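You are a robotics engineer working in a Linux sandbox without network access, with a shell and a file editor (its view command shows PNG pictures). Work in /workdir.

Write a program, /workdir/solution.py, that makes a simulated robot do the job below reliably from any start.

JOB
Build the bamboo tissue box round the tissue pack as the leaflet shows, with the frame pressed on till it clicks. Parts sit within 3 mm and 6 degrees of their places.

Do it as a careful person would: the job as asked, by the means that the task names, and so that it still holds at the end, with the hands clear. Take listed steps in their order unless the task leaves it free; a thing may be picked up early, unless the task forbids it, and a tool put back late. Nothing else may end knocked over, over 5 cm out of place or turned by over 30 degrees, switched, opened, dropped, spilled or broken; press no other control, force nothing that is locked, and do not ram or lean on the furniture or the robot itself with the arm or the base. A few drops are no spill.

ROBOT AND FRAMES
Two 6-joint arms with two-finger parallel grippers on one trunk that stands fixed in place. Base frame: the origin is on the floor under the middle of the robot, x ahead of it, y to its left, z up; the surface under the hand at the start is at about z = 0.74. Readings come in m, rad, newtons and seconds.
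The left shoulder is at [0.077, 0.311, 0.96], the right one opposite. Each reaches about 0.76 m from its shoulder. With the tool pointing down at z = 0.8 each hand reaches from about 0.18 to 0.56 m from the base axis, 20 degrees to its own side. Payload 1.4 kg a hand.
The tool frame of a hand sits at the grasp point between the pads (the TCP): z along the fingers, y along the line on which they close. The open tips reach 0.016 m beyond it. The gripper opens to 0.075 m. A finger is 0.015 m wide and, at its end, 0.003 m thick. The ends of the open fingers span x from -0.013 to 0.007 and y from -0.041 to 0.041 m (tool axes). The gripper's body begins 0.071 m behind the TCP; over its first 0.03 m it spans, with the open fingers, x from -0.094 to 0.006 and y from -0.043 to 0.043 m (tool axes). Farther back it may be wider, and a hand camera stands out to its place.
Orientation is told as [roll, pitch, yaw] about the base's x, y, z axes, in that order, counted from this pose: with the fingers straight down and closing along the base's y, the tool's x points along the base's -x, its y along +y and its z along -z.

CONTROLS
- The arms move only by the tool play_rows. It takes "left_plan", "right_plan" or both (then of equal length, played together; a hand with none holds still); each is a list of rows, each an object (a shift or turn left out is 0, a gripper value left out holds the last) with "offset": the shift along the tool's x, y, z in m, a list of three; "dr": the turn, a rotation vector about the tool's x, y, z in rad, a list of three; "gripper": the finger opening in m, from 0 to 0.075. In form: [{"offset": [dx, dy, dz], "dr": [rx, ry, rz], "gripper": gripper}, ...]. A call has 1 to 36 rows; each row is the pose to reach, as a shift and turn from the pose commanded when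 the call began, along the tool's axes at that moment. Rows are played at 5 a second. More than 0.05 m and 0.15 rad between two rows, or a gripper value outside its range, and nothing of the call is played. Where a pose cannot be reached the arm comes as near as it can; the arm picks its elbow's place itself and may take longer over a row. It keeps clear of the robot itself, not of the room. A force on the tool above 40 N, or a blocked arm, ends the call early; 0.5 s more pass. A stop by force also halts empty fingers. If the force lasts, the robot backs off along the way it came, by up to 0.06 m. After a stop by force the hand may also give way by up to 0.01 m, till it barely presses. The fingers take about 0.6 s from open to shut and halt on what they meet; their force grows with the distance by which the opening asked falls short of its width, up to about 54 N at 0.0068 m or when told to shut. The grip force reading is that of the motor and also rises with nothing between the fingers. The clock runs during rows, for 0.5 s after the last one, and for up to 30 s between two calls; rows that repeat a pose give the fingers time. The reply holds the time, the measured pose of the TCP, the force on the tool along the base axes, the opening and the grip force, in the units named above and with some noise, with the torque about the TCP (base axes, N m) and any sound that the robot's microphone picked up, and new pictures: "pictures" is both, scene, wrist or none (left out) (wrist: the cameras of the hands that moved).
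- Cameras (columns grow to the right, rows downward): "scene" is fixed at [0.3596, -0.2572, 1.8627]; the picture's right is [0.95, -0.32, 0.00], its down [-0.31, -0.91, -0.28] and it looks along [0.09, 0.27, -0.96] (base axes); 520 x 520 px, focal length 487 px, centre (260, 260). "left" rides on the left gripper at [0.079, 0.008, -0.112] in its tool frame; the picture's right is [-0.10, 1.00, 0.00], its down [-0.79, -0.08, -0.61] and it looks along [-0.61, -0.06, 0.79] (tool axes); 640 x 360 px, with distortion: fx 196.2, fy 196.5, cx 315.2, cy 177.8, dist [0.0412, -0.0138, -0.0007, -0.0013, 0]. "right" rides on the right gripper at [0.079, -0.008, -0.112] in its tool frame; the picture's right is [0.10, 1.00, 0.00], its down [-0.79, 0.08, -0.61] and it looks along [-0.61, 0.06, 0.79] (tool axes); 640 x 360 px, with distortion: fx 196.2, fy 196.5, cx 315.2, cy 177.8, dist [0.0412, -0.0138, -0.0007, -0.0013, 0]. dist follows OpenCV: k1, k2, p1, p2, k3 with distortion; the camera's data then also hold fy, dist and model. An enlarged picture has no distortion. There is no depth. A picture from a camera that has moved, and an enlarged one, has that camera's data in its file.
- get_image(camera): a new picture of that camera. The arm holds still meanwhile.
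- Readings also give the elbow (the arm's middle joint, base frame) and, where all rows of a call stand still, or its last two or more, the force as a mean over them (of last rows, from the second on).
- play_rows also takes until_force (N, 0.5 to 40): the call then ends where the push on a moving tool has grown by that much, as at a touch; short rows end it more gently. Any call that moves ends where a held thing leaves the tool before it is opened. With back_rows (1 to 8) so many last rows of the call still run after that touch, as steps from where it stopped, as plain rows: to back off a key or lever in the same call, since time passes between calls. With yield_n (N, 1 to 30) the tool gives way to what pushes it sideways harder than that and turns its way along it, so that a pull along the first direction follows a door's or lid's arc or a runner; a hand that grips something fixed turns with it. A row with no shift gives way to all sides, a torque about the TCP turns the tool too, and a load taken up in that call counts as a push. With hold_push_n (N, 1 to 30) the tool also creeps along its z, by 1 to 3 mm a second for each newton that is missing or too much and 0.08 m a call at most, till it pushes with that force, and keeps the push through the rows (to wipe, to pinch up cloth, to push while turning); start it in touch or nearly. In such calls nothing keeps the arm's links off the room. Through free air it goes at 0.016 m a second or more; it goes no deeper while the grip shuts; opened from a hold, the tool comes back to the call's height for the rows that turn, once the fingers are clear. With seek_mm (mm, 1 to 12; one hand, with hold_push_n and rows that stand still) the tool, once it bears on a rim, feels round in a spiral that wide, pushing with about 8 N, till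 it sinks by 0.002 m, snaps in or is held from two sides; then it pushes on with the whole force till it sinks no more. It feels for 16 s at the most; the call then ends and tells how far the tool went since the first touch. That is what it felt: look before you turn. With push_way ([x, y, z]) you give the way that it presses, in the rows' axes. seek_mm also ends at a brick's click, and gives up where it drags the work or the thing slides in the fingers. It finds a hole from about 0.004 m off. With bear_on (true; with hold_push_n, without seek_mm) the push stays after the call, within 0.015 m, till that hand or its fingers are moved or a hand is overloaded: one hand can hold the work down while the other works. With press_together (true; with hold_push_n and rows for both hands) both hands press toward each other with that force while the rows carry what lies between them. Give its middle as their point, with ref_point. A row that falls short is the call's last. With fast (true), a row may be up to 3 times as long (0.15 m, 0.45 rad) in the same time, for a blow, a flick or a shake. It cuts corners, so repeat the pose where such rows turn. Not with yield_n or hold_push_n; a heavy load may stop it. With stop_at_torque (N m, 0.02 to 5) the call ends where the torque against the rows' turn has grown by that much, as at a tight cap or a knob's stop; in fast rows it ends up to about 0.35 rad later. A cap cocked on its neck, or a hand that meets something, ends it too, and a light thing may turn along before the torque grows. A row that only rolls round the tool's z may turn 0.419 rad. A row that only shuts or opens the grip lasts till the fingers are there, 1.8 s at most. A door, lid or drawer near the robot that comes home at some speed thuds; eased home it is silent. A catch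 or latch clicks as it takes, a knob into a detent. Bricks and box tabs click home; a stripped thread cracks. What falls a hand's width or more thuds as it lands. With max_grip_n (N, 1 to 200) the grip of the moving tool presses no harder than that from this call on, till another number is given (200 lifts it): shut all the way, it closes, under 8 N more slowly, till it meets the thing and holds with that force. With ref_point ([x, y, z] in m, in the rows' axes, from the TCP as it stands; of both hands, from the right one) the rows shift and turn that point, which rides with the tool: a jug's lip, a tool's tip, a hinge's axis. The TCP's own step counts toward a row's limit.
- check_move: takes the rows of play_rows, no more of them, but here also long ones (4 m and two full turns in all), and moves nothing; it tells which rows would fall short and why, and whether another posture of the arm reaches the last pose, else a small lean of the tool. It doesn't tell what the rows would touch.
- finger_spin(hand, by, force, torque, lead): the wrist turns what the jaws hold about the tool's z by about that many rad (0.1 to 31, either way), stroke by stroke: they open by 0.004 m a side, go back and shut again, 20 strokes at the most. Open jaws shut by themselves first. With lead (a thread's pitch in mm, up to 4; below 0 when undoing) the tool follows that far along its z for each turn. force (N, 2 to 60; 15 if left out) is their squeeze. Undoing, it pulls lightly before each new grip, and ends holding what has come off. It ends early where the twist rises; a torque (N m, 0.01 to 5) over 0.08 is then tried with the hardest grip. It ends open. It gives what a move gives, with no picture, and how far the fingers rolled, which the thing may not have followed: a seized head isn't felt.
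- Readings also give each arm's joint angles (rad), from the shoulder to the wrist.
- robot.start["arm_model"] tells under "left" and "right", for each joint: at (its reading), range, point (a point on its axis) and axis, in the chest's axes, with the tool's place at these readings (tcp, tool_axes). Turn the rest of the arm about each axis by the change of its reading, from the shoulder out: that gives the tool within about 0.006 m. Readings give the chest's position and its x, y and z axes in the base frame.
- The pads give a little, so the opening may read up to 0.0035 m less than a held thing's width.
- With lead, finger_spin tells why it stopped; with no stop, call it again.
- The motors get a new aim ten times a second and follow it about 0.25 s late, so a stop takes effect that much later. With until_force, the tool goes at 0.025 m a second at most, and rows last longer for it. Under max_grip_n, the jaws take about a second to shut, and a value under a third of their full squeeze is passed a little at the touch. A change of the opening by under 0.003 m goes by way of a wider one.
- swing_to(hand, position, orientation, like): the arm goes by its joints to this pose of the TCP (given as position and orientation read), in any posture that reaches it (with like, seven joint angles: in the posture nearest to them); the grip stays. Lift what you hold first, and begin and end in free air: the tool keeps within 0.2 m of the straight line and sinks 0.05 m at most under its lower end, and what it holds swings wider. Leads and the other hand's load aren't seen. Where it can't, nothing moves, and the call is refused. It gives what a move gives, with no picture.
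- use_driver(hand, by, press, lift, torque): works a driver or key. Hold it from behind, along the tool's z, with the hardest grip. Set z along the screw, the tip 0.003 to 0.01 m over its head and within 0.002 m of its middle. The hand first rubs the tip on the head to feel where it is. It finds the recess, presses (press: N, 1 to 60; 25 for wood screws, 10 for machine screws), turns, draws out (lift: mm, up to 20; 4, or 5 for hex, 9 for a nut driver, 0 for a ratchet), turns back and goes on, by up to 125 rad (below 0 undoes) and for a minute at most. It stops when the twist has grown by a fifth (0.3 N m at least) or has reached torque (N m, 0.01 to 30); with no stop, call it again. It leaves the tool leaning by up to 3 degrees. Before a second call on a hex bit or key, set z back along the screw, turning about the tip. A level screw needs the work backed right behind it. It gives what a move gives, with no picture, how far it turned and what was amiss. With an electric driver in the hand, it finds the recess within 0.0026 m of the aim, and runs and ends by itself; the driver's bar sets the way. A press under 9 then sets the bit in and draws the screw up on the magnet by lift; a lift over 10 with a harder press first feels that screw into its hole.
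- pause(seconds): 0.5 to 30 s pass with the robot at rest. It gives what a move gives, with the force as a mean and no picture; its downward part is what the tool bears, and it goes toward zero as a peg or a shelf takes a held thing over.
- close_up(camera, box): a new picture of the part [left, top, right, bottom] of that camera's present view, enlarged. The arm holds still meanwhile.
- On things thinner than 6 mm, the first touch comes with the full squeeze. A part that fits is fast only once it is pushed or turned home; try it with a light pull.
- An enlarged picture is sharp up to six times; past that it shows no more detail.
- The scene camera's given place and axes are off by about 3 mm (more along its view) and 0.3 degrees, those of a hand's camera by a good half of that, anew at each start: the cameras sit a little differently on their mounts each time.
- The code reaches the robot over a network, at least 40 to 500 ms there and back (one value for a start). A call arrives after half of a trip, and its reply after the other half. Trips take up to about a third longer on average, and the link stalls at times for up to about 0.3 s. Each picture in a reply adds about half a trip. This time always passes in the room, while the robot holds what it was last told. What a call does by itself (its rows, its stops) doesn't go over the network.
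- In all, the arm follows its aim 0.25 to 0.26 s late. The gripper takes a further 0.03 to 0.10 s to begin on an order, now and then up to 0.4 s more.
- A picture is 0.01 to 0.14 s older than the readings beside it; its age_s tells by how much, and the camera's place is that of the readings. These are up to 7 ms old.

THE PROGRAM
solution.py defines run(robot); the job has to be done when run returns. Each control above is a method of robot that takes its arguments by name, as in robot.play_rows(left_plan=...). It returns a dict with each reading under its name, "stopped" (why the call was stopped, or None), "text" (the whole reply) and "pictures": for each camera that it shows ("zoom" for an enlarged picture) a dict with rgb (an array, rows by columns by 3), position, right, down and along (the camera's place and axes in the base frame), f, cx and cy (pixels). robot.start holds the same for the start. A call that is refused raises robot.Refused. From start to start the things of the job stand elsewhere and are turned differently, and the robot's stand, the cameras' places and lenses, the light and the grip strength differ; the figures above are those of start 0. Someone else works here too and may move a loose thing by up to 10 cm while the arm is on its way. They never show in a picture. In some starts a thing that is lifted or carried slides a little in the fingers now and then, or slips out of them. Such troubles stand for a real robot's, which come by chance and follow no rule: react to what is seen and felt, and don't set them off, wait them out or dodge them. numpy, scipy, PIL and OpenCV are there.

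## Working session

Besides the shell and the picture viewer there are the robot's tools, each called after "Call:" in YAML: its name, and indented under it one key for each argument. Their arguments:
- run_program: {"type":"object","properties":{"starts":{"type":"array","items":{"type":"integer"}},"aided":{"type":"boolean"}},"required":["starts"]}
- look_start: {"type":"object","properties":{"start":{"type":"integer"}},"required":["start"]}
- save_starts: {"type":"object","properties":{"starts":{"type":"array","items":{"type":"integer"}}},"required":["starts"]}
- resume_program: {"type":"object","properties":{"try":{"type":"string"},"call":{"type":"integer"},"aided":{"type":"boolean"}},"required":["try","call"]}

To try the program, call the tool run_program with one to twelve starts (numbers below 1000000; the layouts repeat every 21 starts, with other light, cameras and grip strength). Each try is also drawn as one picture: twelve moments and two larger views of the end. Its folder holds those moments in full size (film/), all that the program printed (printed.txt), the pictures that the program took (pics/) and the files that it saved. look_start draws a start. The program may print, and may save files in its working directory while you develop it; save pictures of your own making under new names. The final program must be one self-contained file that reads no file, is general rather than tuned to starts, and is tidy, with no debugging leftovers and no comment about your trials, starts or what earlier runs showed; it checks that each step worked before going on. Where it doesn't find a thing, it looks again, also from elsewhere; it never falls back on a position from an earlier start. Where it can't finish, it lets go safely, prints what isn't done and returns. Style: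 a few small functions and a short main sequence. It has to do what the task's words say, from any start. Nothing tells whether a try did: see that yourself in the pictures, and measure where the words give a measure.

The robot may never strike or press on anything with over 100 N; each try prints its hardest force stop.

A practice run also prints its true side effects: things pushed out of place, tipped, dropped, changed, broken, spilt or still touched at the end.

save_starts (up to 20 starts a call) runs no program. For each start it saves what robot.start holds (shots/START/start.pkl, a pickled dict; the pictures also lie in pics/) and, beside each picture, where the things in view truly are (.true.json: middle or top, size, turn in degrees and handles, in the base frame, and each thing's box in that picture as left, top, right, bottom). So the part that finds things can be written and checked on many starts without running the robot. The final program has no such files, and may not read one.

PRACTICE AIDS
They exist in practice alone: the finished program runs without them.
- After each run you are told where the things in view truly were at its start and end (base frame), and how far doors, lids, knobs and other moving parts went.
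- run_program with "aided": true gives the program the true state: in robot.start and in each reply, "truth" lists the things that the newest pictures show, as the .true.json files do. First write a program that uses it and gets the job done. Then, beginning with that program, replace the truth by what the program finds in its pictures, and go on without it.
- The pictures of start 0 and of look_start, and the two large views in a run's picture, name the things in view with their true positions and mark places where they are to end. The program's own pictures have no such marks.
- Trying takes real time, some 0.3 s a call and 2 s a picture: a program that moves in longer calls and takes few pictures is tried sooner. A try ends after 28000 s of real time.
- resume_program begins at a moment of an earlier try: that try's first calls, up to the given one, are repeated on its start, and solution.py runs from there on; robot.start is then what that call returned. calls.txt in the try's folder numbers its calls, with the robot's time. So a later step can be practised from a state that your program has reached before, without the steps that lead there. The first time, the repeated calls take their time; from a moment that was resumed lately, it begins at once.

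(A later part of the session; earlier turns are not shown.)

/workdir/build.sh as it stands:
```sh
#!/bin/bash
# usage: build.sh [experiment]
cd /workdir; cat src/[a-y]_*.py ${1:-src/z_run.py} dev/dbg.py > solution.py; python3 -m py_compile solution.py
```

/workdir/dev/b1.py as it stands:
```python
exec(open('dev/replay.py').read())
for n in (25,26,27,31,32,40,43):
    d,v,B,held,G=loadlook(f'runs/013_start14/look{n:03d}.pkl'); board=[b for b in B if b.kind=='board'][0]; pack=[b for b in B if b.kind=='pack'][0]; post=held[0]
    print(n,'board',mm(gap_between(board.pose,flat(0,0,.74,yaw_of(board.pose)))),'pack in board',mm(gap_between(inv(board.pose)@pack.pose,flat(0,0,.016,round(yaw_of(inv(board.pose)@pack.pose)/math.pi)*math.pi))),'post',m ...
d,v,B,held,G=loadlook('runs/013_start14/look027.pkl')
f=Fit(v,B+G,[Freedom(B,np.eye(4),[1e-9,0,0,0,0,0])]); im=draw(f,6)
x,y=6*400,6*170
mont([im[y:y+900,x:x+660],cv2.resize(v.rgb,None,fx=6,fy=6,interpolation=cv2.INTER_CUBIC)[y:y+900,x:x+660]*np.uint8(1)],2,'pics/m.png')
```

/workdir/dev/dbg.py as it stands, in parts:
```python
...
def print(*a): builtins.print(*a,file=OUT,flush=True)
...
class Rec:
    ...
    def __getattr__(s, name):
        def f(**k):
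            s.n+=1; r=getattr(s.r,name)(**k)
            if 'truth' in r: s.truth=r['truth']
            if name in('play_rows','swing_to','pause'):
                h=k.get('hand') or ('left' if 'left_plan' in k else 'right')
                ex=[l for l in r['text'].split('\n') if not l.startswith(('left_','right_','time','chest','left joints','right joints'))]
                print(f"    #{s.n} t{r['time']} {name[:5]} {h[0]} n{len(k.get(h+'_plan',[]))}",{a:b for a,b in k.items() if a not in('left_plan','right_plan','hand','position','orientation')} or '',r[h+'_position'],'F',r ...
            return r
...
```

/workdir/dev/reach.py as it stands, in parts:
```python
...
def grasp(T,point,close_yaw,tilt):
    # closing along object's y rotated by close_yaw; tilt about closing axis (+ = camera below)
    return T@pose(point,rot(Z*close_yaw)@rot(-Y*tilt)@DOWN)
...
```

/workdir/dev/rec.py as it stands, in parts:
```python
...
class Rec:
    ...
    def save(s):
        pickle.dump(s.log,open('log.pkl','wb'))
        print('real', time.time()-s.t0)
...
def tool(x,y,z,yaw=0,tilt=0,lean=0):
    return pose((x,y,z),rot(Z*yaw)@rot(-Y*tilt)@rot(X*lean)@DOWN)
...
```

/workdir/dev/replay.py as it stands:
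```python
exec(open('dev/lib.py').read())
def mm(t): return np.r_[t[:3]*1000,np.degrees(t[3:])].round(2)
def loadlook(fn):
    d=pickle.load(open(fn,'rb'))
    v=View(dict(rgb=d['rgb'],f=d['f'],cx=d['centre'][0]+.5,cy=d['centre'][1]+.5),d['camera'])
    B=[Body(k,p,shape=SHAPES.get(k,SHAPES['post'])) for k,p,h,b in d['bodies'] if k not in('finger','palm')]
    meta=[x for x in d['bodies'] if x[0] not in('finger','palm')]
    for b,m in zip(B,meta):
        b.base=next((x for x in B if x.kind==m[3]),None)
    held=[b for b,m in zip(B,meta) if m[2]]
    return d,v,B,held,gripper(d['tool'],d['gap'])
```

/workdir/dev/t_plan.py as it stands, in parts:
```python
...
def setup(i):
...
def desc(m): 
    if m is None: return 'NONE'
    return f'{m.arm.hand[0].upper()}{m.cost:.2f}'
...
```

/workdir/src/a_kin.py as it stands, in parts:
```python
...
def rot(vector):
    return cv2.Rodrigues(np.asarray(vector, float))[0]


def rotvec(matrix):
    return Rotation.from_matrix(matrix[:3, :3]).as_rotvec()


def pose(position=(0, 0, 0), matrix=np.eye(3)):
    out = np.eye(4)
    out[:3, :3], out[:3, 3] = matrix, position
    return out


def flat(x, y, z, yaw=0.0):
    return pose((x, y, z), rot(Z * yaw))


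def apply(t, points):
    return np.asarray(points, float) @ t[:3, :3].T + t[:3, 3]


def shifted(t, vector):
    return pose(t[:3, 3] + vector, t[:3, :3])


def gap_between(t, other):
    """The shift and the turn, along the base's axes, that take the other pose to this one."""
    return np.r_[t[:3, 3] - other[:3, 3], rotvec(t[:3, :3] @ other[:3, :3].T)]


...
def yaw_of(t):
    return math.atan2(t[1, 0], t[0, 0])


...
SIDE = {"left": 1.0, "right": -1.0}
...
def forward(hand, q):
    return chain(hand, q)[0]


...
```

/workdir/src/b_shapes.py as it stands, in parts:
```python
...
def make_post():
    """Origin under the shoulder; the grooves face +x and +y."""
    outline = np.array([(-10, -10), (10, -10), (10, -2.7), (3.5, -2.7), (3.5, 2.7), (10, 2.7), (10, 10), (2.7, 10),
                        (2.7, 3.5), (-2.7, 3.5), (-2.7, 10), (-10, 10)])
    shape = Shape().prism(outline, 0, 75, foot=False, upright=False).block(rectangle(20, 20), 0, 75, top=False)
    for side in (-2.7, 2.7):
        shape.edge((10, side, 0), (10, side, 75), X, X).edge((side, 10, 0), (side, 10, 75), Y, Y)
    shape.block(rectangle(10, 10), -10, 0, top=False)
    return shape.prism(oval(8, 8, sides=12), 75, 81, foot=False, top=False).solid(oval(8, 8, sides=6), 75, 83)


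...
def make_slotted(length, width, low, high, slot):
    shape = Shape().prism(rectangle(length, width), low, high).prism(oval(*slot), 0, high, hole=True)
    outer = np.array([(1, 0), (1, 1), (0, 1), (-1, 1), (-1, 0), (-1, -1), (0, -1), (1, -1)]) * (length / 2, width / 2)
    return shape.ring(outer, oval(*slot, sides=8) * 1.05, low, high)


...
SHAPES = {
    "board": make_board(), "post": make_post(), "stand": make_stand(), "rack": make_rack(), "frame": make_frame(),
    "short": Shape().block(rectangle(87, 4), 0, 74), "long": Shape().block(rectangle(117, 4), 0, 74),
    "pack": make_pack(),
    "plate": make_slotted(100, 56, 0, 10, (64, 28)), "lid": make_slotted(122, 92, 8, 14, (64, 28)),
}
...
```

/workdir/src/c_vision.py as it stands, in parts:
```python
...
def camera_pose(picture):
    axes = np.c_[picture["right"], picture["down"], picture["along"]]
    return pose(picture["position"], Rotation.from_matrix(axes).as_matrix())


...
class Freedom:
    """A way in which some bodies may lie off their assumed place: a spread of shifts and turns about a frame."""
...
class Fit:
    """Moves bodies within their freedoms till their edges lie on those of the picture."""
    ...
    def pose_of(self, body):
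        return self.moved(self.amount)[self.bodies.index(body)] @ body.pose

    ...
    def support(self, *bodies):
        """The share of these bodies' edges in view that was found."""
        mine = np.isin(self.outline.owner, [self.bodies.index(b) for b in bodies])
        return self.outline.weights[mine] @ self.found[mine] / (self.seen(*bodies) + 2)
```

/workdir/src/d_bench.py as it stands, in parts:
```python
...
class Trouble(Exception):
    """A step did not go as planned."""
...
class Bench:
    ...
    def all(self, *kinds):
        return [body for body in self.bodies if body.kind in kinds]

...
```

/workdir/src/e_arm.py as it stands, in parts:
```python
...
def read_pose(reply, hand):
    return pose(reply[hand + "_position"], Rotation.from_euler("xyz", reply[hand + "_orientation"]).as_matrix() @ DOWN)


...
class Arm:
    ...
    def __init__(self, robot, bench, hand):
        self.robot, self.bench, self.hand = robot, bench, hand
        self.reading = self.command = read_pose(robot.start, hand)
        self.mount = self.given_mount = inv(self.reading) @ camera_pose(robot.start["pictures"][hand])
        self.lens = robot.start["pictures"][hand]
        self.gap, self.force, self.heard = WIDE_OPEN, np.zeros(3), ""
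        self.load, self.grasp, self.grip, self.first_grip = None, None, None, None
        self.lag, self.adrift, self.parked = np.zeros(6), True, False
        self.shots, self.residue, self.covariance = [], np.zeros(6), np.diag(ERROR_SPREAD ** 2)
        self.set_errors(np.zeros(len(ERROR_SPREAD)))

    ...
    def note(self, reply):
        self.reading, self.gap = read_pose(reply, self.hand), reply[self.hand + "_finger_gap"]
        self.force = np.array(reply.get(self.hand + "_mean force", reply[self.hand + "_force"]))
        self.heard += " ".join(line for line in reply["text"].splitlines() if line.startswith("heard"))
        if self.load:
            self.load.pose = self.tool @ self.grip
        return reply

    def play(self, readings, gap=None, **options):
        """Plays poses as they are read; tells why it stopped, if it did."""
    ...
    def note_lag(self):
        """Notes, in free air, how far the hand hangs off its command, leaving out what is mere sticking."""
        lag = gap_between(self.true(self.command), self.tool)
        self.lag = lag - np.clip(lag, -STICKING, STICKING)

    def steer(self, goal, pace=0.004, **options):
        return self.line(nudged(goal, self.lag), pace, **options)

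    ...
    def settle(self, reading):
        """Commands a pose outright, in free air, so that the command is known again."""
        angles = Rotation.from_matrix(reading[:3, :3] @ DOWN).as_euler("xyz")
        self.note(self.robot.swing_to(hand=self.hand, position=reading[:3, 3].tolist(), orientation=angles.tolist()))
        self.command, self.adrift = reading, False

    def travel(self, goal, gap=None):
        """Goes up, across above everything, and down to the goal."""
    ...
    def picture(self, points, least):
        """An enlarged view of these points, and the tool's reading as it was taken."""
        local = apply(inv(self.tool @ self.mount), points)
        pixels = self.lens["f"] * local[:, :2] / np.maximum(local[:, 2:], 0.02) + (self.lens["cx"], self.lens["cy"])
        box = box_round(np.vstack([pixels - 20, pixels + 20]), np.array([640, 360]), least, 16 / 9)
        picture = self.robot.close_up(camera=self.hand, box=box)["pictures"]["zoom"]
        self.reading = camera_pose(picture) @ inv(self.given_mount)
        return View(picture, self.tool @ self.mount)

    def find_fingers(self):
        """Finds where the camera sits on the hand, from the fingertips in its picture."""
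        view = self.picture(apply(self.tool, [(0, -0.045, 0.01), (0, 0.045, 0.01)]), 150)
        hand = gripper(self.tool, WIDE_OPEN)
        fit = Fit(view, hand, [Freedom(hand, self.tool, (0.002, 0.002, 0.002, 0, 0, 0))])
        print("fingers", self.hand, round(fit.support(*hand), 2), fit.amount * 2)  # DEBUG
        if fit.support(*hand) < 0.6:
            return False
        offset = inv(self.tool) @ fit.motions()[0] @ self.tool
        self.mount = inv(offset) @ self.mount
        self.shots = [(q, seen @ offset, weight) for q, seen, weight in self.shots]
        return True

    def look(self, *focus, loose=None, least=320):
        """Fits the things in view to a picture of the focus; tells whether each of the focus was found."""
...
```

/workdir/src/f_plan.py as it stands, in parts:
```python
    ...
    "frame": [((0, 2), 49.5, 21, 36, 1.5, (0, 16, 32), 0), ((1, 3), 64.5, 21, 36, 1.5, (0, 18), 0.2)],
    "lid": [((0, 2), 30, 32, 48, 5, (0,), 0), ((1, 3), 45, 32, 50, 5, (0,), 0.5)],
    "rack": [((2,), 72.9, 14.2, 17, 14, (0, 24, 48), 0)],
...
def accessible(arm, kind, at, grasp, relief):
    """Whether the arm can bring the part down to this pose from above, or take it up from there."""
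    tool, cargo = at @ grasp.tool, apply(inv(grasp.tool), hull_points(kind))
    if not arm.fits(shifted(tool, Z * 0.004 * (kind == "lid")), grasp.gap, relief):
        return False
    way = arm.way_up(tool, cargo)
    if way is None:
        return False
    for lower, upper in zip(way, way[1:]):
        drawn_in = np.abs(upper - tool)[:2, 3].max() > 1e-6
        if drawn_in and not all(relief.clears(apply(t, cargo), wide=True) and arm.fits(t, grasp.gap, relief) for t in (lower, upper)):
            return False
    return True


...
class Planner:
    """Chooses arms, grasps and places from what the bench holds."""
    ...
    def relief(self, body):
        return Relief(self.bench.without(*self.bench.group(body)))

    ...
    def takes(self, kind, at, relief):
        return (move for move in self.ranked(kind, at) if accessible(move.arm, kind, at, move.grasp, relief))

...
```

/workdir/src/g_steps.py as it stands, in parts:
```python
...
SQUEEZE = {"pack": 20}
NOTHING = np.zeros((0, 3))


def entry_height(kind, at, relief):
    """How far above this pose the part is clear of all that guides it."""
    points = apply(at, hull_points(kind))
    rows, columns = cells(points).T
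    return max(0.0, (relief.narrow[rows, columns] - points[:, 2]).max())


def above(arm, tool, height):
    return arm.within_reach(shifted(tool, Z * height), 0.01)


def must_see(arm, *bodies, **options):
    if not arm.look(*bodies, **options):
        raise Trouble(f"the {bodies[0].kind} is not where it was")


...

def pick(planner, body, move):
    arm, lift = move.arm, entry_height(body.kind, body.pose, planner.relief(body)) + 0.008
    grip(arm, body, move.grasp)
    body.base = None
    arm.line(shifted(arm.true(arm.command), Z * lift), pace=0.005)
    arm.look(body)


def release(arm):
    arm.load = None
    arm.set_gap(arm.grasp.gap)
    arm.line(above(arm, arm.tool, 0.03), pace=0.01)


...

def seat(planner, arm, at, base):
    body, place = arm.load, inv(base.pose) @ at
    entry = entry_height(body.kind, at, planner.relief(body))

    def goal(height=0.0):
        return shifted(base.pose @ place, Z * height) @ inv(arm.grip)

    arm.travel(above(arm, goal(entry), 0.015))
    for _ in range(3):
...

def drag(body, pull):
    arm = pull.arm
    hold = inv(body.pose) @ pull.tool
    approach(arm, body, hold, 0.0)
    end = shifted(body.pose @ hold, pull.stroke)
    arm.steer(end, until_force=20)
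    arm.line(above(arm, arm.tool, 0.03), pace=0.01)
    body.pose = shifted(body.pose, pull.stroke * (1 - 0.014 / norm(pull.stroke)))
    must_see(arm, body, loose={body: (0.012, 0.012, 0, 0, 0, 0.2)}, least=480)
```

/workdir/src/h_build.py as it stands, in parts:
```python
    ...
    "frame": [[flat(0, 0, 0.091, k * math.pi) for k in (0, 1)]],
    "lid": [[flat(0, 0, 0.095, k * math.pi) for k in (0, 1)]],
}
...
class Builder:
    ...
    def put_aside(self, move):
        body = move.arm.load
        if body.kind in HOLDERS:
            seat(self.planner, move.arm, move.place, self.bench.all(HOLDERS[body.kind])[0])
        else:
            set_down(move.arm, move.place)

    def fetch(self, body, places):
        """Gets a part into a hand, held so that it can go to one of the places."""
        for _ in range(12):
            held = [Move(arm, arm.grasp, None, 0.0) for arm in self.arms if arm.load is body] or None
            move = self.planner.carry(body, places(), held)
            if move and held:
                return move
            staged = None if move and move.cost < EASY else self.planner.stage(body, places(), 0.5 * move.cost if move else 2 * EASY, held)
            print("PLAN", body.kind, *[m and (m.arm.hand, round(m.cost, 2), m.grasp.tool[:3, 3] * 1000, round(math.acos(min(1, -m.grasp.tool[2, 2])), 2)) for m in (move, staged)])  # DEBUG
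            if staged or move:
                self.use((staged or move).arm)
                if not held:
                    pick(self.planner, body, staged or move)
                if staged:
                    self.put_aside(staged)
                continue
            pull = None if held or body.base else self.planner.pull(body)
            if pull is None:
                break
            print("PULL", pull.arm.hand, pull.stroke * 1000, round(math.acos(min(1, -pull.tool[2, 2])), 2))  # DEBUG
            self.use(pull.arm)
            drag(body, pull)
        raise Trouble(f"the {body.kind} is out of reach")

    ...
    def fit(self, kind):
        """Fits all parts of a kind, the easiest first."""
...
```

View /workdir/pics/m.png

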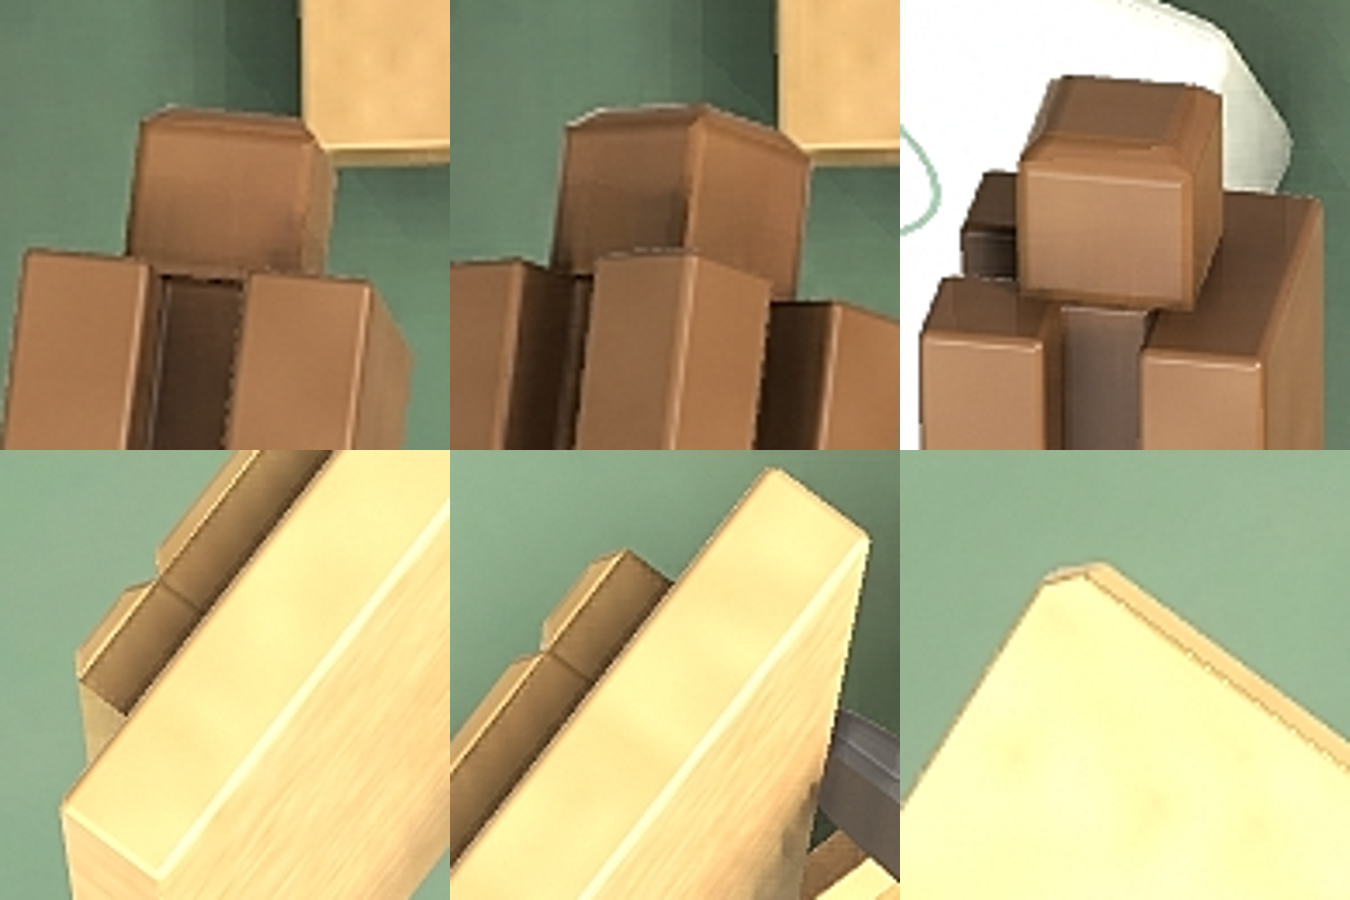

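```bash
cd /workdir && sed -i 's/for n in (25,26,27,31,32,40,43)/for n in (26,27,31,32,40,43)/' dev/b1.py && export OMP_NUM_THREADS=1 OPENBLAS_NUM_THREADS=1; python3 dev/b1.py
```

```text
26 board [301.02  -1.11   0.75   0.29   0.02   0.  ] pack in board [-2.74 -0.68  0.    0.    0.    0.46] post [-66.53 -50.71  29.91] toolx [ 0.709  0.705 -0.005]
27 board [299.89  -2.07   0.18   0.07   0.03   0.  ] pack in board [-2.66 -0.64  0.   -0.    0.    0.45] post [-64.47 -50.9   30.58] toolx [ 0.707  0.707 -0.009]
31 board [300.    -2.52  -0.59  -0.04   0.02   0.  ] pack in board [-2.76 -0.6   0.    0.    0.    0.36] post [-64.34 -51.52  30.61] toolx [ 0.699  0.715 -0.019]
32 board [301.9   -5.54   0.55   0.03  -0.02   0.  ] pack in board [-2.64 -0.62  0.   -0.    0.    0.3 ] post [-62.85 -45.93  28.9 ] toolx [ 0.693  0.721 -0.006]
40 board [300.68  -3.76  -0.27  -0.03   0.05  -0.  ] pack in board [-2.77 -0.61  0.    0.    0.    0.27] post [-62.66 -50.31  31.24] toolx [ 0.68   0.733 -0.013]
43 board [300.53  -4.13  -0.08  -0.03   0.05  -0.  ] pack in board [-2.77 -0.6   0.   -0.   -0.    0.26] post [-62.79 -52.14  31.49] toolx [ 0.68   0.733 -0.007]
```

View /workdir/pics/m.png

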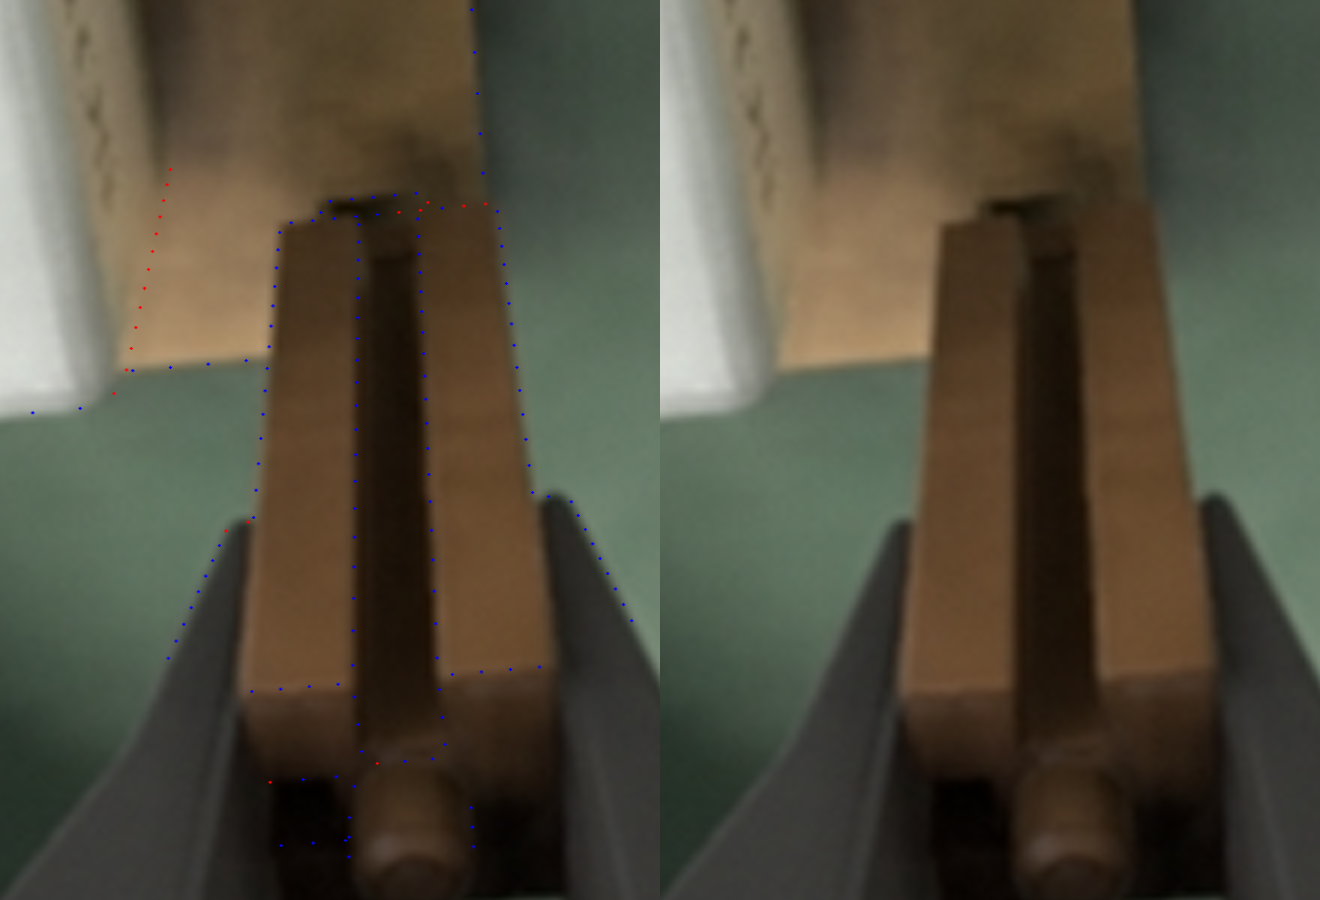

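```bash
cd /workdir && cat > dev/b2.py <<'E'
exec(open('dev/replay.py').read())
for i in (0,1,2,3,6,14,18):
    s=pickle.load(open(f'shots/{i}/start.pkl','rb'))
    for h in SIDE:
        m=inv(read_pose(s,h))@camera_pose(s['pictures'][h]); print(i,h,(m[:3,3]*1000).round(2),np.degrees(rotvec(m)).round(2), s['pictures'][h].get('age_s'), 'fk',mm(gap_between(forward(h,np.delete(s[h+'_joint angles'],2)),read_pose(s,h))))
E
python3 dev/b2.py; grep -n -E "#(8[5-9]|9[0-3]) " runs/013_start14/out.txt | cut -c1-150; sed -n 84,95p runs/013_start14/calls.txt | cut -c1-600
```

```text
0 left [  79.95    8.06 -113.09] [-28.38 -31.29  91.8 ] 0.036 fk [-0.19  0.14  0.14  0.    0.06  0.  ]
0 right [  79.19   -7.77 -112.95] [-30.54 -27.68  81.11] 0.047 fk [ 0.22  0.2  -0.01 -0.06  0.06  0.06]
1 left [  78.63    6.72 -113.09] [-28.5  -31.36  91.76] 0.046 fk [-0.18  0.41 -0.15  0.    0.02  0.06]
1 right [  78.72   -7.68 -113.44] [-30.56 -27.72  81.14] 0.029 fk [-0.01  0.13  0.32 -0.05  0.02 -0.06]
2 left [  78.75    8.58 -113.07] [-28.37 -31.3   91.82] 0.039 fk [ 0.1   0.06  0.3  -0.02  0.01  0.  ]
2 right [  78.99   -7.6  -113.18] [-30.57 -27.6   81.22] 0.027 fk [ 0.03 -0.21  0.08  0.06  0.08 -0.06]
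3 left [  79.66    6.76 -113.25] [-28.5  -31.36  91.65] 0.046 fk [-0.07 -0.2  -0.14 -0.04  0.06  0.11]
3 right [  79.37   -7.85 -113.03] [-30.54 -27.74  81.08] 0.038 fk [-0.09 -0.11 -0.17 -0.04 -0.01 -0.  ]
6 left [  78.95    6.96 -113.19] [-28.35 -31.43  91.77] 0.026 fk [-0.63  0.56  0.23 -0.02  0.02  0.  ]
6 right [  78.57   -7.95 -113.09] [-30.52 -27.75  81.03] 0.048 fk [ 0.43  0.33  0.19 -0.01 -0.09  0.11]
14 left [  77.9     6.28 -113.26] [-28.37 -31.16  91.72] 0.047 fk [ 0.34 -0.24 -0.12 -0.03  0.09  0.  ]
14 right [  78.67   -7.83 -113.3 ] [-30.61 -27.58  81.04] 0.03 fk [-0.12 -0.12  0.02 -0.03  0.05  0.06]
18 left [  79.54    6.68 -113.33] [-28.39 -31.32  91.86] 0.013 fk [ 0.04  0.11  0.06  0.02 -0.05 -0.11]
18 right [  78.79   -7.82 -113.63] [-30.46 -27.64  81.15] 0.02 fk [-0.17 -0.2  -0.09 -0.14  0.05  0.  ]
101:    #85 t201.1 play_ l n1  [0.2871, -0.0717, 0.8365] F [0.4, 0.2, -0.1] gap 0.0193 58.1 
102:    #86 t202.5 play_ l n3 {'until_force': 5} [0.2872, -0.0707, 0.8318] F [-1.0, 1.5, -0.1] gap 0.0193 57.7 ["stopped in row 3 (left hand): the for
104:    #87 t205.5 play_ l n2 {'hold_push_n': 5, 'seek_mm': 7} [0.2863, -0.071, 0.8227] F [-1.4, 2.8, -0.1] gap 0.0193 57.8 ['the left tool went since
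106:    #88 t206.3 play_ l n1  [0.2862, -0.0705, 0.8319] F [-1.8, 3.0, -0.6] gap 0.0193 58.2 
107:    #89 t207.2 swing l n0  [0.286, -0.0704, 0.833] F [-0.5, -0.5, -1.1] gap 0.0193 58.3 
108:    #90 t208.2 play_ l n2  [0.2876, -0.0716, 0.838] F [-1.6, 3.8, -1.4] gap 0.0193 58.1 
110:    #92 t209.6 play_ l n1  [0.2889, -0.0721, 0.8388] F [-0.3, 1.6, -1.0] gap 0.0193 58.1 
111:    #93 t210.9 play_ l n3 {'until_force': 5} [0.2884, -0.0719, 0.8325] F [-0.6, 1.4, 0.0] gap 0.0193 58.2 ["stopped in row 3 (left hand): the forc
84 199.8 s close_up
85 201.1 s play_rows
86 202.5 s play_rows
87 205.5 s play_rows
88 206.3 s play_rows
89 207.2 s swing_to
90 208.2 s play_rows
91 208.3 s close_up
92 209.6 s play_rows
93 210.9 s play_rows
94 218.6 s play_rows
95 219.8 s play_rows
```

```bash
cd /workdir && cat dev/cal1.py | head -20; ls runs/003_start10 runs/005_start10 | head -30; cat > dev/b3.py <<'E'
exec(open('dev/replay.py').read())
for run in sorted(glob.glob('runs/00[3-6]*')):
  for fn in glob.glob(run+'/*.pkl')+glob.glob(run+'/*.json'): print(fn,os.path.getsize(fn))
E
python3 dev/b3.py | head -20; cat dev/rec2.py
```

```text
exec(open('dev/lib.py').read())
def shots(run):
    log=pickle.load(open(run+'/log.pkl','rb')); files=sorted(glob.glob(run+'/pics/*.png'))[3:]; out=[]; last=None; k=0
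    for name,kw,r,dt in log:
        if 'left_position' in r: last=r
        if name in('get_image','close_up'): out.append((kw['camera'],files[k],last,name)); k+=1
    return out
def meas(r,h): return pose(r[h+'_position'],Rotation.from_euler('xyz',r[h+'_orientation']).as_matrix()@DOWN)
if __name__=='__main__':
  res={}
  for st in (10,3,7):
    S=shots(f'runs/005_start{st}')
    th=pickle.load(open(f'runs/005_start{st}/log.pkl','rb'))[2][2]['truth']
    th+= [t for t in truth(st) if t['name'] not in [x['name'] for x in th]]
    B=truebodies(th,180); d=[]
    for cam,fn,r,name in S:
        if cam=='scene' and name=='close_up':
            v=View(loadpic(fn)); f=Fit(v,B,[Freedom(B,flat(.5,0,.74),[.006,.006,0,0,0,0])]+[Freedom([b],b.pose,[.0005,.0005,0,0,0,.01]) for b in B])
            d.append(f.amount[:2]*6)
            for b in B:
runs/003_start10:
calls.txt
film.png
log.pkl
printed.txt
solution.py

runs/005_start10:
calls.txt
film.png
log.pkl
out.txt
printed.txt
solution.py
runs/003_start10/log.pkl 181575
runs/004_start10/log.pkl 222814
runs/005_start10/log.pkl 392135
runs/005_start3/log.pkl 388972
runs/005_start7/log.pkl 378858

OUT=open('out.txt','w')
def P(*a): print(*a,file=OUT,flush=True)
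class H:
    def __init__(s,robot,h): s.r=robot; s.h=h; s.cmd=None
    def meas(s,r): return pose(r[s.h+'_position'],Rotation.from_euler('xyz',r[s.h+'_orientation']).as_matrix()@DOWN)
    def rep(s,tag,r):
        P(tag,s.h,'t',r['time'],'p',np.array(r[s.h+'_position']),'err',(s.meas(r)[:3,3]-s.cmd[:3,3])*1000,'rot',np.degrees(rotvec(s.meas(r)@inv(s.cmd))).round(1),'F',r[s.h+'_force'],'gap',r[s.h+'_finger_gap'],r[s.h+'_gripper_force'],r['stopped'],[l for l in r['text'].split('\n') if not l.startswith(('left_','right_','time','chest','left joints','right joints'))])
        return r
    def sw(s,T,tag='sw'):
        s.cmd=T; return s.rep(tag,swing(s.r,s.h,T))
    def mv(s,T,g=None,v=.02,hold=0,tag='mv',**k):
        d=T[:3,3]-s.cmd[:3,3]; w=rotvec(T@inv(s.cmd)); n=int(max(1,np.ceil(np.linalg.norm(d)/v),np.ceil(np.linalg.norm(w)/.13)))
        L=[pose(s.cmd[:3,3]+d*i/n,rot(w*i/n)@s.cmd[:3,:3]) for i in range(1,n+1)]+[T]*hold
        r=s.r.play_rows(**{s.h+'_plan':rows(s.cmd,L,g)},**k); s.cmd=T
        return s.rep(tag,r)
    def dz(s,d,**k): return s.mv(shifted(s.cmd,Z*d),**k)
    def grip(s,g,**k): return s.mv(s.cmd,g=g,tag='grip',**k)
def things(r): 
    o={}
    for t in r['truth']: o.setdefault(t['name'],[]).append(t)
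    return o
def run(robot):
    robot=Rec(robot)
    try: go(robot)
    finally: robot.save()
def zoom_at(robot,p,size=90):
    c=robot.start['pictures']['scene']; d=np.array(p)-c['position']; u=c['cx']+c['f']*(d@c['right'])/(d@c['along']); v=c['cy']+c['f']*(d@c['down'])/(d@c['along'])
    u=int(np.clip(u-size/2,0,520-size));v=int(np.clip(v-size/2,0,520-size))
    return robot.close_up(camera='scene',box=[u,v,u+size,v+size])
```

```bash
cd /workdir && cat > dev/b3.py <<'E'
exec(open('dev/replay.py').read())
log=pickle.load(open('runs/005_start10/log.pkl','rb'))
seen=set()
for name,kw,r,dt in log:
    if name not in seen: seen.add(name); print(name,{k:(v if k not in('truth','text') else str(v)[:300]) for k,v in r.items()}); print()
E
python3 dev/b3.py | cut -c1-1500; python3 -c "
import pickle;s=pickle.load(open('/workdir/shots/14/start.pkl','rb'))
print(s['text'][:1500]); print({k:v for k,v in s['pictures']['left'].items() if k!='rgb'})"; cat shots/14/pics/000_left.json
```

```text
swing_to {'stopped': None, 'text': 'time: 1.8\nleft_position: [0.1596, 0.5508, 0.95]\nleft_orientation: [0.002, -0.002, 1.003]\nleft_force: [1.4, 1.1, 1.4]\nleft_wrist_torque: [-0.02, -0.02, 0.05]\nleft_finger_gap: 0.0749\nleft_gripper_force: 0.1\nleft_joint angles: [-1.166, 0.161, 0.0, 1.77, 1.21, 1.573, -0.162]\nleft_elbow: [0.085, 0.3604, ', 'time': 1.8, 'left_position': [0.1596, 0.5508, 0.95], 'left_orientation': [0.002, -0.002, 1.003], 'left_force': [1.4, 1.1, 1.4], 'left_wrist_torque': [-0.02, -0.02, 0.05], 'left_finger_gap': 0.0749, 'left_gripper_force': 0.1, 'left_joint angles': [-1.166, 0.161, 0.0, 1.77, 1.21, 1.573, -0.162], 'left_elbow': [0.085, 0.3604, 1.2219], 'right_position': [0.3191, -0.0983, 0.9603], 'right_orientation': [0.005, -0.002, 0.002], 'right_force': [-0.9, -0.7, -0.8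], 'right_wrist_torque': [0.0, -0.01, -0.01], 'right_finger_gap': 0.075, 'right_gripper_force': 0.1, 'right_joint angles': [0.585, 0.351, 0.0, 1.487, 1.299, 1.567, 0.583], 'right_elbow': [0.1546, -0.2388, 1.2067], 'chest position': [0.0, -0.0001, 0.96], 'chest axes': [[1.0, 0.0001, 0.0], [-0.0001, 1.0, 0.0], [0.0, 0.0, 1.0]], 'truth': "[{'name': 'floor board', 'centre': [0.36, 0.062, 0.751], 'size': [0.15, 0.12, 0.022], 'yaw': -177.0, 'tilt': 0, 'foot_top_z': [0.74, 0.762]}, {'name': 'grooved post', 'centre': [0.37, 0.327, 0.794], 'size': [0.02, 0.02, 0.093], 'yaw': -65.0, 'tilt': 0, 'foot_top_z': [0.748, 0.841]}, {'name': 'groove"}

get_image {'stopped': None, 'text': 'taken', 'taken': '', 'truth': "[{'name': 'floor board', 'centre': [0.36, 0.062, 0.751], 'size': [0.15, 0.12, 0.022], 'yaw': -177.0, 'tilt': 0, 'foot_top_z': [0.74, 0.762]}, {'name': 'grooved post', 'centre': [0.37, 0.327, 0.794], 'size': [0.02, 0.02, 0.093], 'yaw': -65.0, 'tilt': 0, 'foot_top_z': [0.748, 0.841]}, {'name': 'groove"}

close_up {'stopped': None, 'text': '5.20 times; it has an f, cx and cy of its own', '5.20 times; it has an f, cx and cy of its own': '', 'truth': "[{'name': 'floor board', 'centre': [0.36, 0.062, 0.751], 'size': [0.15, 0.12, 0.022], 'yaw': -177.0, 'tilt': 0, 'foot_top_z': [0.74, 0.762]}, {'name': 'grooved post', 'centre': [0.37, 0.327, 0.794], 'size': [0.02, 0.02, 0.093], 'yaw': -65.0, 'tilt': 0, 'foot_top_z': [0.748, 0.841]}, {'name': 'groove"}

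play_rows {'stopped': None, 'text': 'time: 5.5\nleft_position: [0.1597, 0.5505, 0.95]\nleft_orientation: [0.002, 0.0, 1.002]\nleft_force: [0.2, 1.9, 1.0]\nleft_mean force: [0.54, 0.84, 0.17]\nleft_wrist_torque: [0.01, 0.03, 0.02]\nleft_finger_gap: 0.0749\nleft_gripper_force: 0.1\nleft_joint angles: [-1.164, 0.161, 0.0, 1.77, 1.21, 1.573, -0.16', 'time': 5.5, 'left_position': [0.1597, 0.5505, 0.95], 'left_orientation': [0.002, 0.0, 1.002], 'left_force': [0.2, 1.9, 1.0], 'left_mean force': [0.54, 0.84, 0.17], 'left_wrist_torque': [0.01, 0.03, 0.02], 'left_finger_gap': 0.0749, 'left_gripper_force': 0.1, 'left_joint angles': [-1.164, 0.161, 0.0, 1.77, 1.21, 1.573, -0.162], 'left_elbow': [0.085, 0.3604, 1.2219], 'right_position': [0.1597, -0.5501, 0.9501], 'right_orientation': [-0.004, 0.002, -1.002], 'right_force': [-0.4, -1.7, 0.2], 'right_mean force': [0.42, -1.35, 0.42], 'right_wrist_torque': [0.0, 0.0, -0.04], 'right_finger_gap': 0.075, 'right_gripper_force': 0.1, 'right_joint angles': [-1.162, 0.162, 0.0, 1.77, 1.211, 1.574, -0.162], 'right_elbow': [0.0885, -0.3555, 1.2207], "left joints allow a turn about the tool's z of": [1.92, -2.269], 'chest position': [0.0, -0.0001, 0.96], 'chest axes': [[1.0, 0.0, 0.0], [0.0, 1.0, 0.0], [0.0, 0.0, 1.0]], 'truth': "[{'name': 'floor board', 'centre': [0.36, 0.062, 0.751], 'size': [0.15, 0.12, 0.022], 'yaw': -177.0, 'tilt': 0, 'foot_top_z': [0.74, 0.762]}, {'name': 'grooved post', 'centre': [0.37, 0.327, 0.794], 'size': [0.02, 0.02, 0.09

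time: 0.0
left_position: [0.2571, 0.4624, 1.0186]
left_orientation: [0.011, 0.001, 0.003]
left_force: [0.7, -0.2, 0.5]
left_wrist_torque: [0.0, 0.01, 0.03]
left_finger_gap: 0.0749
left_gripper_force: 0.1
left_joint angles: [-0.586, 0.077, 0.0, 1.593, 1.468, 1.581, -0.583]
left_elbow: [0.0926, 0.3194, 1.2251]
right_position: [0.3528, -0.1775, 0.9603]
right_orientation: [0.005, -0.002, 0.0]
right_force: [0.0, -0.5, 0.0]
right_wrist_torque: [-0.01, -0.02, -0.04]
right_finger_gap: 0.0748
right_gripper_force: 0.0
right_joint angles: [0.347, 0.33, 0.0, 1.517, 1.292, 1.567, 0.346]
right_elbow: [0.1579, -0.2635, 1.2108]
chest position: [-0.0001, -0.0, 0.9601]
chest axes: [[1.0, -0.0004, 0.0], [0.0004, 1.0, 0.0], [0.0, 0.0, 1.0]]
{'position': array([0.1793, 0.4672, 1.132 ]), 'right': array([0.0928, 0.9956, 0.0117]), 'down': array([ 0.7898, -0.0808,  0.608 ]), 'along': array([ 0.6063, -0.0472, -0.7939]), 'f': 196.2, 'cx': 315.2, 'cy': 177.8, 'fy': 196.5, 'dist': array([ 0.0412, -0.0138, -0.0007, -0.0013,  0.    ]), 'model': 'radial', 'age_s': 0.047}
{"position": [0.1793, 0.4672, 1.132], "right": [0.0928, 0.9956, 0.0117], "down": [0.7898, -0.0808, 0.608], "along": [0.6063, -0.0472, -0.7939], "f": 196.2, "cx": 315.2, "cy": 177.8, "fy": 196.5, "dist": [0.0412, -0.0138, -0.0007, -0.0013, 0], "model": "radial", "age_s": 0.047}
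```

```bash
cd /workdir && grep -E "max_grip" runs/014_start6/out.txt | cut -c1-170; cat > dev/t_lean.py <<'E'
__name__='x'
exec(open('dev/t_plan.py').read())
for i in range(20):
    b,arms=setup(i); P=Planner(b,arms)
    for k in('board','pack','post','plate','short'):
        for x in b.all(k): b.bodies.remove(x)
    L=sorted(b.all('long'),key=lambda x:x.pose[0,3]); b.bodies.remove(L[0]); x=L[1]; s=f'{i:2d} {x.pose[:2,3]} {math.degrees(yaw_of(x.pose)):.0f} '
    for lean in (0,.06,.09,.12):
        ms=[next(P.takes('long',x.pose@pose((0,0,.007),rot(X*sg*lean))@pose((0,0,-.007)),P.relief(x)),None) for sg in(-1,1)]
        ms=[m for m in ms if m]; m=min(ms,key=lambda m:m.cost) if ms else None
        s+=f' | {desc(m)}'+(f' t{math.acos(min(1,-m.grasp.tool[2,2])):.2f} x{m.grasp.tool[0,3]*1000:.0f}' if m else '')
    print(s)
E
export OMP_NUM_THREADS=1 OPENBLAS_NUM_THREADS=1; python3 dev/t_lean.py
```

```text
    #43 t121.2 play_ l n1 {'max_grip_n': 200} [0.4074, 0.1081, 0.8213] F [-0.5, 0.3, 1.3] gap 0.0193 58.5 
    #65 t150.8 play_ r n1 {'max_grip_n': 200} [0.4119, -0.275, 0.8221] F [1.8, 0.9, 1.4] gap 0.0027 58.0 
    #96 t188.8 play_ r n1 {'max_grip_n': 200} [0.6064, -0.064, 0.765] F [1.6, 2.2, 1.2] gap 0.0311 58.2 
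    #123 t220.7 play_ r n1 {'max_grip_n': 200} [0.4697, -0.4909, 0.7601] F [-1.1, 0.0, 1.4] gap 0.02 58.1 
 0 [ 0.579 -0.206] -115  | R0.16 t0.40 x4 | R0.16 t0.40 x4 | R0.14 t0.20 x2 | R0.04 t0.20 x2
 1 [ 0.538 -0.221] -88  | R0.00 t0.00 x0 | R0.00 t0.00 x0 | R0.00 t0.00 x0 | R0.00 t0.00 x0
 2 [ 0.523 -0.225] -76  | R0.00 t0.00 x0 | R0.00 t0.00 x0 | R0.00 t0.00 x0 | R0.00 t0.00 x0
 3 [ 0.6   -0.205] -98  | R0.61 t0.40 x4 | R0.21 t0.40 x4 | R0.06 t0.20 x2 | R0.04 t0.20 x2
 4 [ 0.672 -0.139] -115  | R1.31 t0.95 x7 | R0.99 t0.95 x7 | R0.90 t0.95 x7 | R0.88 t0.80 x6
 5 [ 0.639 -0.097] -81  | NONE | NONE | NONE | NONE
 6 [ 0.534 -0.245] -76  | R0.00 t0.00 x0 | R0.00 t0.00 x0 | R0.00 t0.00 x0 | R0.00 t0.00 x0
 7 [ 0.575 -0.193] -70  | R0.65 t0.40 x-4 | R0.10 t0.20 x-2 | R0.00 t0.00 x0 | R0.00 t0.00 x0
 8 [ 0.61  -0.201] -110  | R0.48 t0.20 x2 | R0.30 t0.55 x5 | R0.30 t0.55 x5 | R0.17 t0.40 x4
 9 [ 0.595 -0.154] -93  | R1.11 t0.80 x6 | R0.32 t0.40 x4 | R0.16 t0.40 x4 | R0.04 t0.20 x2
10 [ 0.578 -0.095] -90  | R0.59 t0.40 x4 | R0.19 t0.40 x4 | R0.12 t0.20 x2 | R0.08 t0.20 x2
11 [ 0.627 -0.073] -85  | NONE | NONE | NONE | NONE
12 [ 0.614 -0.194] -88  | NONE | NONE | NONE | R0.88 t0.40 x-14
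13 [ 0.561 -0.251] -87  | R0.13 t0.00 x0 | R0.00 t0.00 x0 | R0.00 t0.00 x0 | R0.00 t0.00 x0
14 [ 0.647 -0.042] -60  | L1.22 t0.95 x-25 | L1.13 t0.95 x-25 | L1.05 t0.95 x-7 | L0.96 t0.95 x-7
15 [ 0.518 -0.282] -79  | R0.00 t0.00 x0 | R0.00 t0.00 x0 | R0.00 t0.00 x0 | R0.00 t0.00 x0
16 [ 0.589 -0.082] -91  | R1.19 t0.95 x7 | R0.44 t0.40 x4 | R0.24 t0.40 x4 | R0.18 t0.40 x4
17 [ 0.576 -0.227] -94  | R0.27 t0.20 x2 | R0.00 t0.00 x0 | R0.00 t0.00 x0 | R0.00 t0.00 x0
18 [ 0.578 -0.095] -90  | R0.59 t0.40 x4 | R0.19 t0.40 x4 | R0.12 t0.20 x2 | R0.08 t0.20 x2
19 [ 0.596 -0.085] -93  | R1.18 t0.95 x7 | R0.48 t0.40 x4 | R0.28 t0.40 x4 | R0.26 t0.40 x4
```

```bash
cd /workdir && cp -r src /tmp/src_bak1 && python3 - <<'E'
import re
def sub(fn,a,b):
    s=open(fn).read(); assert s.count(a)==1,(fn,a,s.count(a)); open(fn,'w').write(s.replace(a,b))
f='src/b_shapes.py'
sub(f,'''(10, -2.7), (3.5, -2.7), (3.5, 2.7), (10, 2.7), (10, 10), (2.7, 10),
                        (2.7, 3.5), (-2.7, 3.5), (-2.7, 10), (-10, 10)])''','''(10, -2.7), (5, -2.7), (5, 2.7), (10, 2.7), (10, 10), (2.7, 10),
                        (2.7, 5), (-2.7, 5), (-2.7, 10), (-10, 10)])''')
sub(f,'make_slotted(122, 92, 8, 14, (64, 28))','make_slotted(122, 92, 6, 14, (64, 28))')
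f='src/e_arm.py'
sub(f,'''        self.mount = self.given_mount = inv(self.reading) @ camera_pose(robot.start["pictures"][hand])
        self.lens = robot.start["pictures"][hand]
''','''        self.lens = robot.start["pictures"][hand]
        self.mount = inv(self.reading) @ camera_pose(self.lens)
''')
sub(f,'''        """An enlarged view of these points, and the tool's reading as it was taken."""
''','''        """An enlarged view of these points, taken at rest."""
        self.note(self.robot.pause(seconds=0.5))
''')
sub(f,'''        self.reading = camera_pose(picture) @ inv(self.given_mount)
''','''        self.given = inv(self.reading) @ camera_pose(picture)  # DEBUG
''')
sub(f,'''        fit = Fit(view, hand, [Freedom(hand, self.tool, (0.002, 0.002, 0.002, 0, 0, 0))])
        print("fingers", self.hand, round(fit.support(*hand), 2), fit.amount * 2)  # DEBUG''','''        fit = Fit(view, hand, [Freedom(hand, self.tool, (0.0025, 0.0025, 0.0025, 0, 0, 0))])
        print("fingers", self.hand, round(fit.support(*hand), 2), fit.amount * 2.5, mm(gap_between(self.given, self.mount)))  # DEBUG''')
f='src/f_plan.py'
sub(f,'[((0, 2), 30, 32, 48, 5, (0,), 0), ((1, 3), 45, 32, 50, 5, (0,), 0.5)]','[((0, 2), 30, 32, 48, 7, (0,), 0), ((1, 3), 45, 32, 50, 7, (0,), 0.5)]')
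sub(f,'arm.fits(shifted(tool, Z * 0.004 * (kind == "lid")), grasp.gap, relief)','arm.fits(tool, grasp.gap, relief)')
f='src/h_build.py'
sub(f,'flat(0, 0, 0.095, k * math.pi)','flat(0, 0, 0.097, k * math.pi)')
f='src/g_steps.py'
s=open(f).read()
a=s.index('def entry_height'); b=s.index('def above')
s=s[:a]+'''def entry_height(kind, base):
    """How far above its place a part is clear of all that guides it."""
    return 0.0 if base is None else 0.014 if base.kind == "rack" else SEATS[kind].depth / 1000


'''+s[b:]
s=s.replace('''NOTHING = np.zeros((0, 3))
''','''NOTHING = np.zeros((0, 3))

# For each seat, in mm: its depth, how far a try pushes past its rim, and the play along and across the part.
Seat = namedtuple("Seat", "depth probe along across")
SEATS = {"pack": Seat(6, 7, 9, 1.5), "post": Seat(10, 7, 1.1, 1.1), "plate": Seat(0, 2, 9, 9), "short": Seat(75, 5.5, 2, 0.6),
         "long": Seat(75, 5.5, 2, 0.6), "frame": Seat(8, 5, 1.5, 1.5), "lid": Seat(6, 6, 2, 2)}
''')
s=s.replace('''def pick(planner, body, move):
    arm, lift = move.arm, entry_height(body.kind, body.pose, planner.relief(body)) + 0.008''','''def pick(body, move):
    arm, lift = move.arm, entry_height(body.kind, body.base) + 0.008''')
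a=s.index('def seat('); b=s.index('def drag')
s=s[:a]+'''class Search:
    """Guesses at how far a seat lies off the aim (along, across, turned), weighed by the tries that missed it."""

    def __init__(self, kind):
        half, seat = np.vstack(SHAPES[kind].corners).max(axis=0), SEATS[kind]
        rows = [(1000 / seat.along * np.array([1, 0, s * half[1]]), 1000 / seat.across * np.array([0, 1, s * half[0]])) for s in (-1, 1)]
        self.play = np.vstack(rows)
        self.guesses = np.random.default_rng(0).standard_t(3, (800, 3)) * (0.0005, 0.0005, 0.005)
        self.guesses[0], self.weights = 0, np.ones(800)

    def fits(self, offset):
        return np.abs((self.guesses - offset) @ self.play.T).max(axis=1) < 1

    def best(self):
        if (self.weights == 1).all():
            return np.zeros(3)
        return max(self.guesses, key=lambda guess: self.weights @ self.fits(guess) - norm(guess[:2]) * 1000)

    def missed(self, offset):
        self.weights *= np.where(self.fits(offset), 0.15, 0.99)


def lower_in(arm, base, place):
    """Tries about a seat till the part in hand sinks into it."""
    body, search = arm.load, Search(arm.load.kind)
    entry = entry_height(body.kind, base)
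    foot = np.vstack(body.shape.corners) * (1, 1, 0)

    def goal(height, offset=(0, 0, 0)):
        return base.pose @ place @ flat(offset[0], offset[1], height, offset[2]) @ inv(arm.grip)

    def sinks(height, offset, **options):
        arm.steer(goal(height, offset), **options)
        top = apply(inv(base.pose @ place) @ body.pose, foot)[:, 2].max()
        print("   down", round(height * 1000), "top", round(top * 1000, 1), "off", mm(np.r_[offset[:2], 0, 0, 0, offset[2]])[[0, 1, 5]], mm(gap_between(inv(base.pose @ place) @ body.pose, np.eye(4))), arm.force)  # DEBUG
        return top < max(height, 0) + 0.003

    arm.travel(above(arm, goal(entry), 0.025))
    must_see(arm, base, body)
    for attempt in range(12):
        arm.steer(goal(entry + 0.005))
        arm.note_lag()
        if attempt % 3 == 0:
            must_see(arm, base, body)
        offset = search.best()
        arm.steer(goal(entry + 0.002, offset))
        tried = gap_between(inv(base.pose @ place) @ body.pose, np.eye(4))[[0, 1, 5]]
        print("   tried", mm(np.r_[tried[:2], 0, 0, 0, tried[2]])[[0, 1, 5]], "grip", mm(gap_between(arm.grip, inv(arm.grasp.tool))))  # DEBUG
        if sinks(entry - SEATS[body.kind].probe / 1000, offset) and (sinks(-0.002, offset, until_force=15) or body.kind == "frame"):
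            return
        search.missed(tried)
        arm.steer(goal(entry + 0.005, offset))
        if arm.adrift:
            arm.settle(arm.command)
    raise Trouble(f"the {body.kind} does not go in")


def seat(arm, at, base):
    body, place = arm.load, inv(base.pose) @ at
    lower_in(arm, base, place)
    release(arm)
    body.pose, body.base = base.pose @ place, base
    ok = arm.look(base, body, loose={body: (0.002, 0.002, 0.002, 0.02, 0.02, 0.04)})
    print("SEATED", body.kind, ok, mm(gap_between(inv(base.pose) @ body.pose, place)))  # DEBUG
    body.pose = base.pose @ place


'''+s[b:]
open(f,'w').write(s)
f='src/h_build.py'
s=open(f).read().replace('seat(self.planner, ','seat(').replace('pick(self.planner, ','pick('); open(f,'w').write(s)
f='dev/dbg.py'
sub(f,'''    print(s)
class Rec''','''    if arm.load and getattr(arm.robot,'truth',None):
        c=[t for t in arm.robot.truth if KIND.get(t['name'])==arm.load.kind]
        if c:
            pts=np.vstack(arm.load.shape.corners); mid=(pts.min(0)*(arm.load.kind=='post')+pts.max(0))/2*Z
            t=min(c,key=lambda t:norm(np.array(t['centre'])-arm.load.pose[:3,3]-mid))
            s+=f" || inhand true {(apply(inv(back@T),np.array(t['centre']))*1000).round(1)} est {(apply(inv(T)@fit.pose_of(arm.load),mid)*1000).round(1)} tilt {t['tilt']}"
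    print(s)
KIND={'floor board':'board','grooved post':'post','short panel':'short','long panel':'long','tissue pack':'pack','press plate':'plate','slotted lid':'lid','box frame':'frame','post stand':'stand','panel rack':'rack'}
class Rec''')
sub(f,"if name in('play_rows','swing_to','pause'):","if name=='get_image': Image.fromarray(r['pictures']['scene']['rgb']).save(f'scene{s.n}.png') if 'scene' in r['pictures'] else 0; pickle.dump(r['pictures'],open(f'scene{s.n}.pkl','wb'))\n            if name=='pause' and 'heard' in r['text']: print(r['text'])\n            if name in('play_rows','swing_to'):")
E
./build.sh dev/e7.py && cat dev/e7.py | head -5
```

```text
def run(robot):
    B=Builder(robot); B.take_stock(); B.calibrate(); B.attempt(B.lay_board); board=B.board
    for kind in PLACES:
        B.attempt(B.fit,kind)
```

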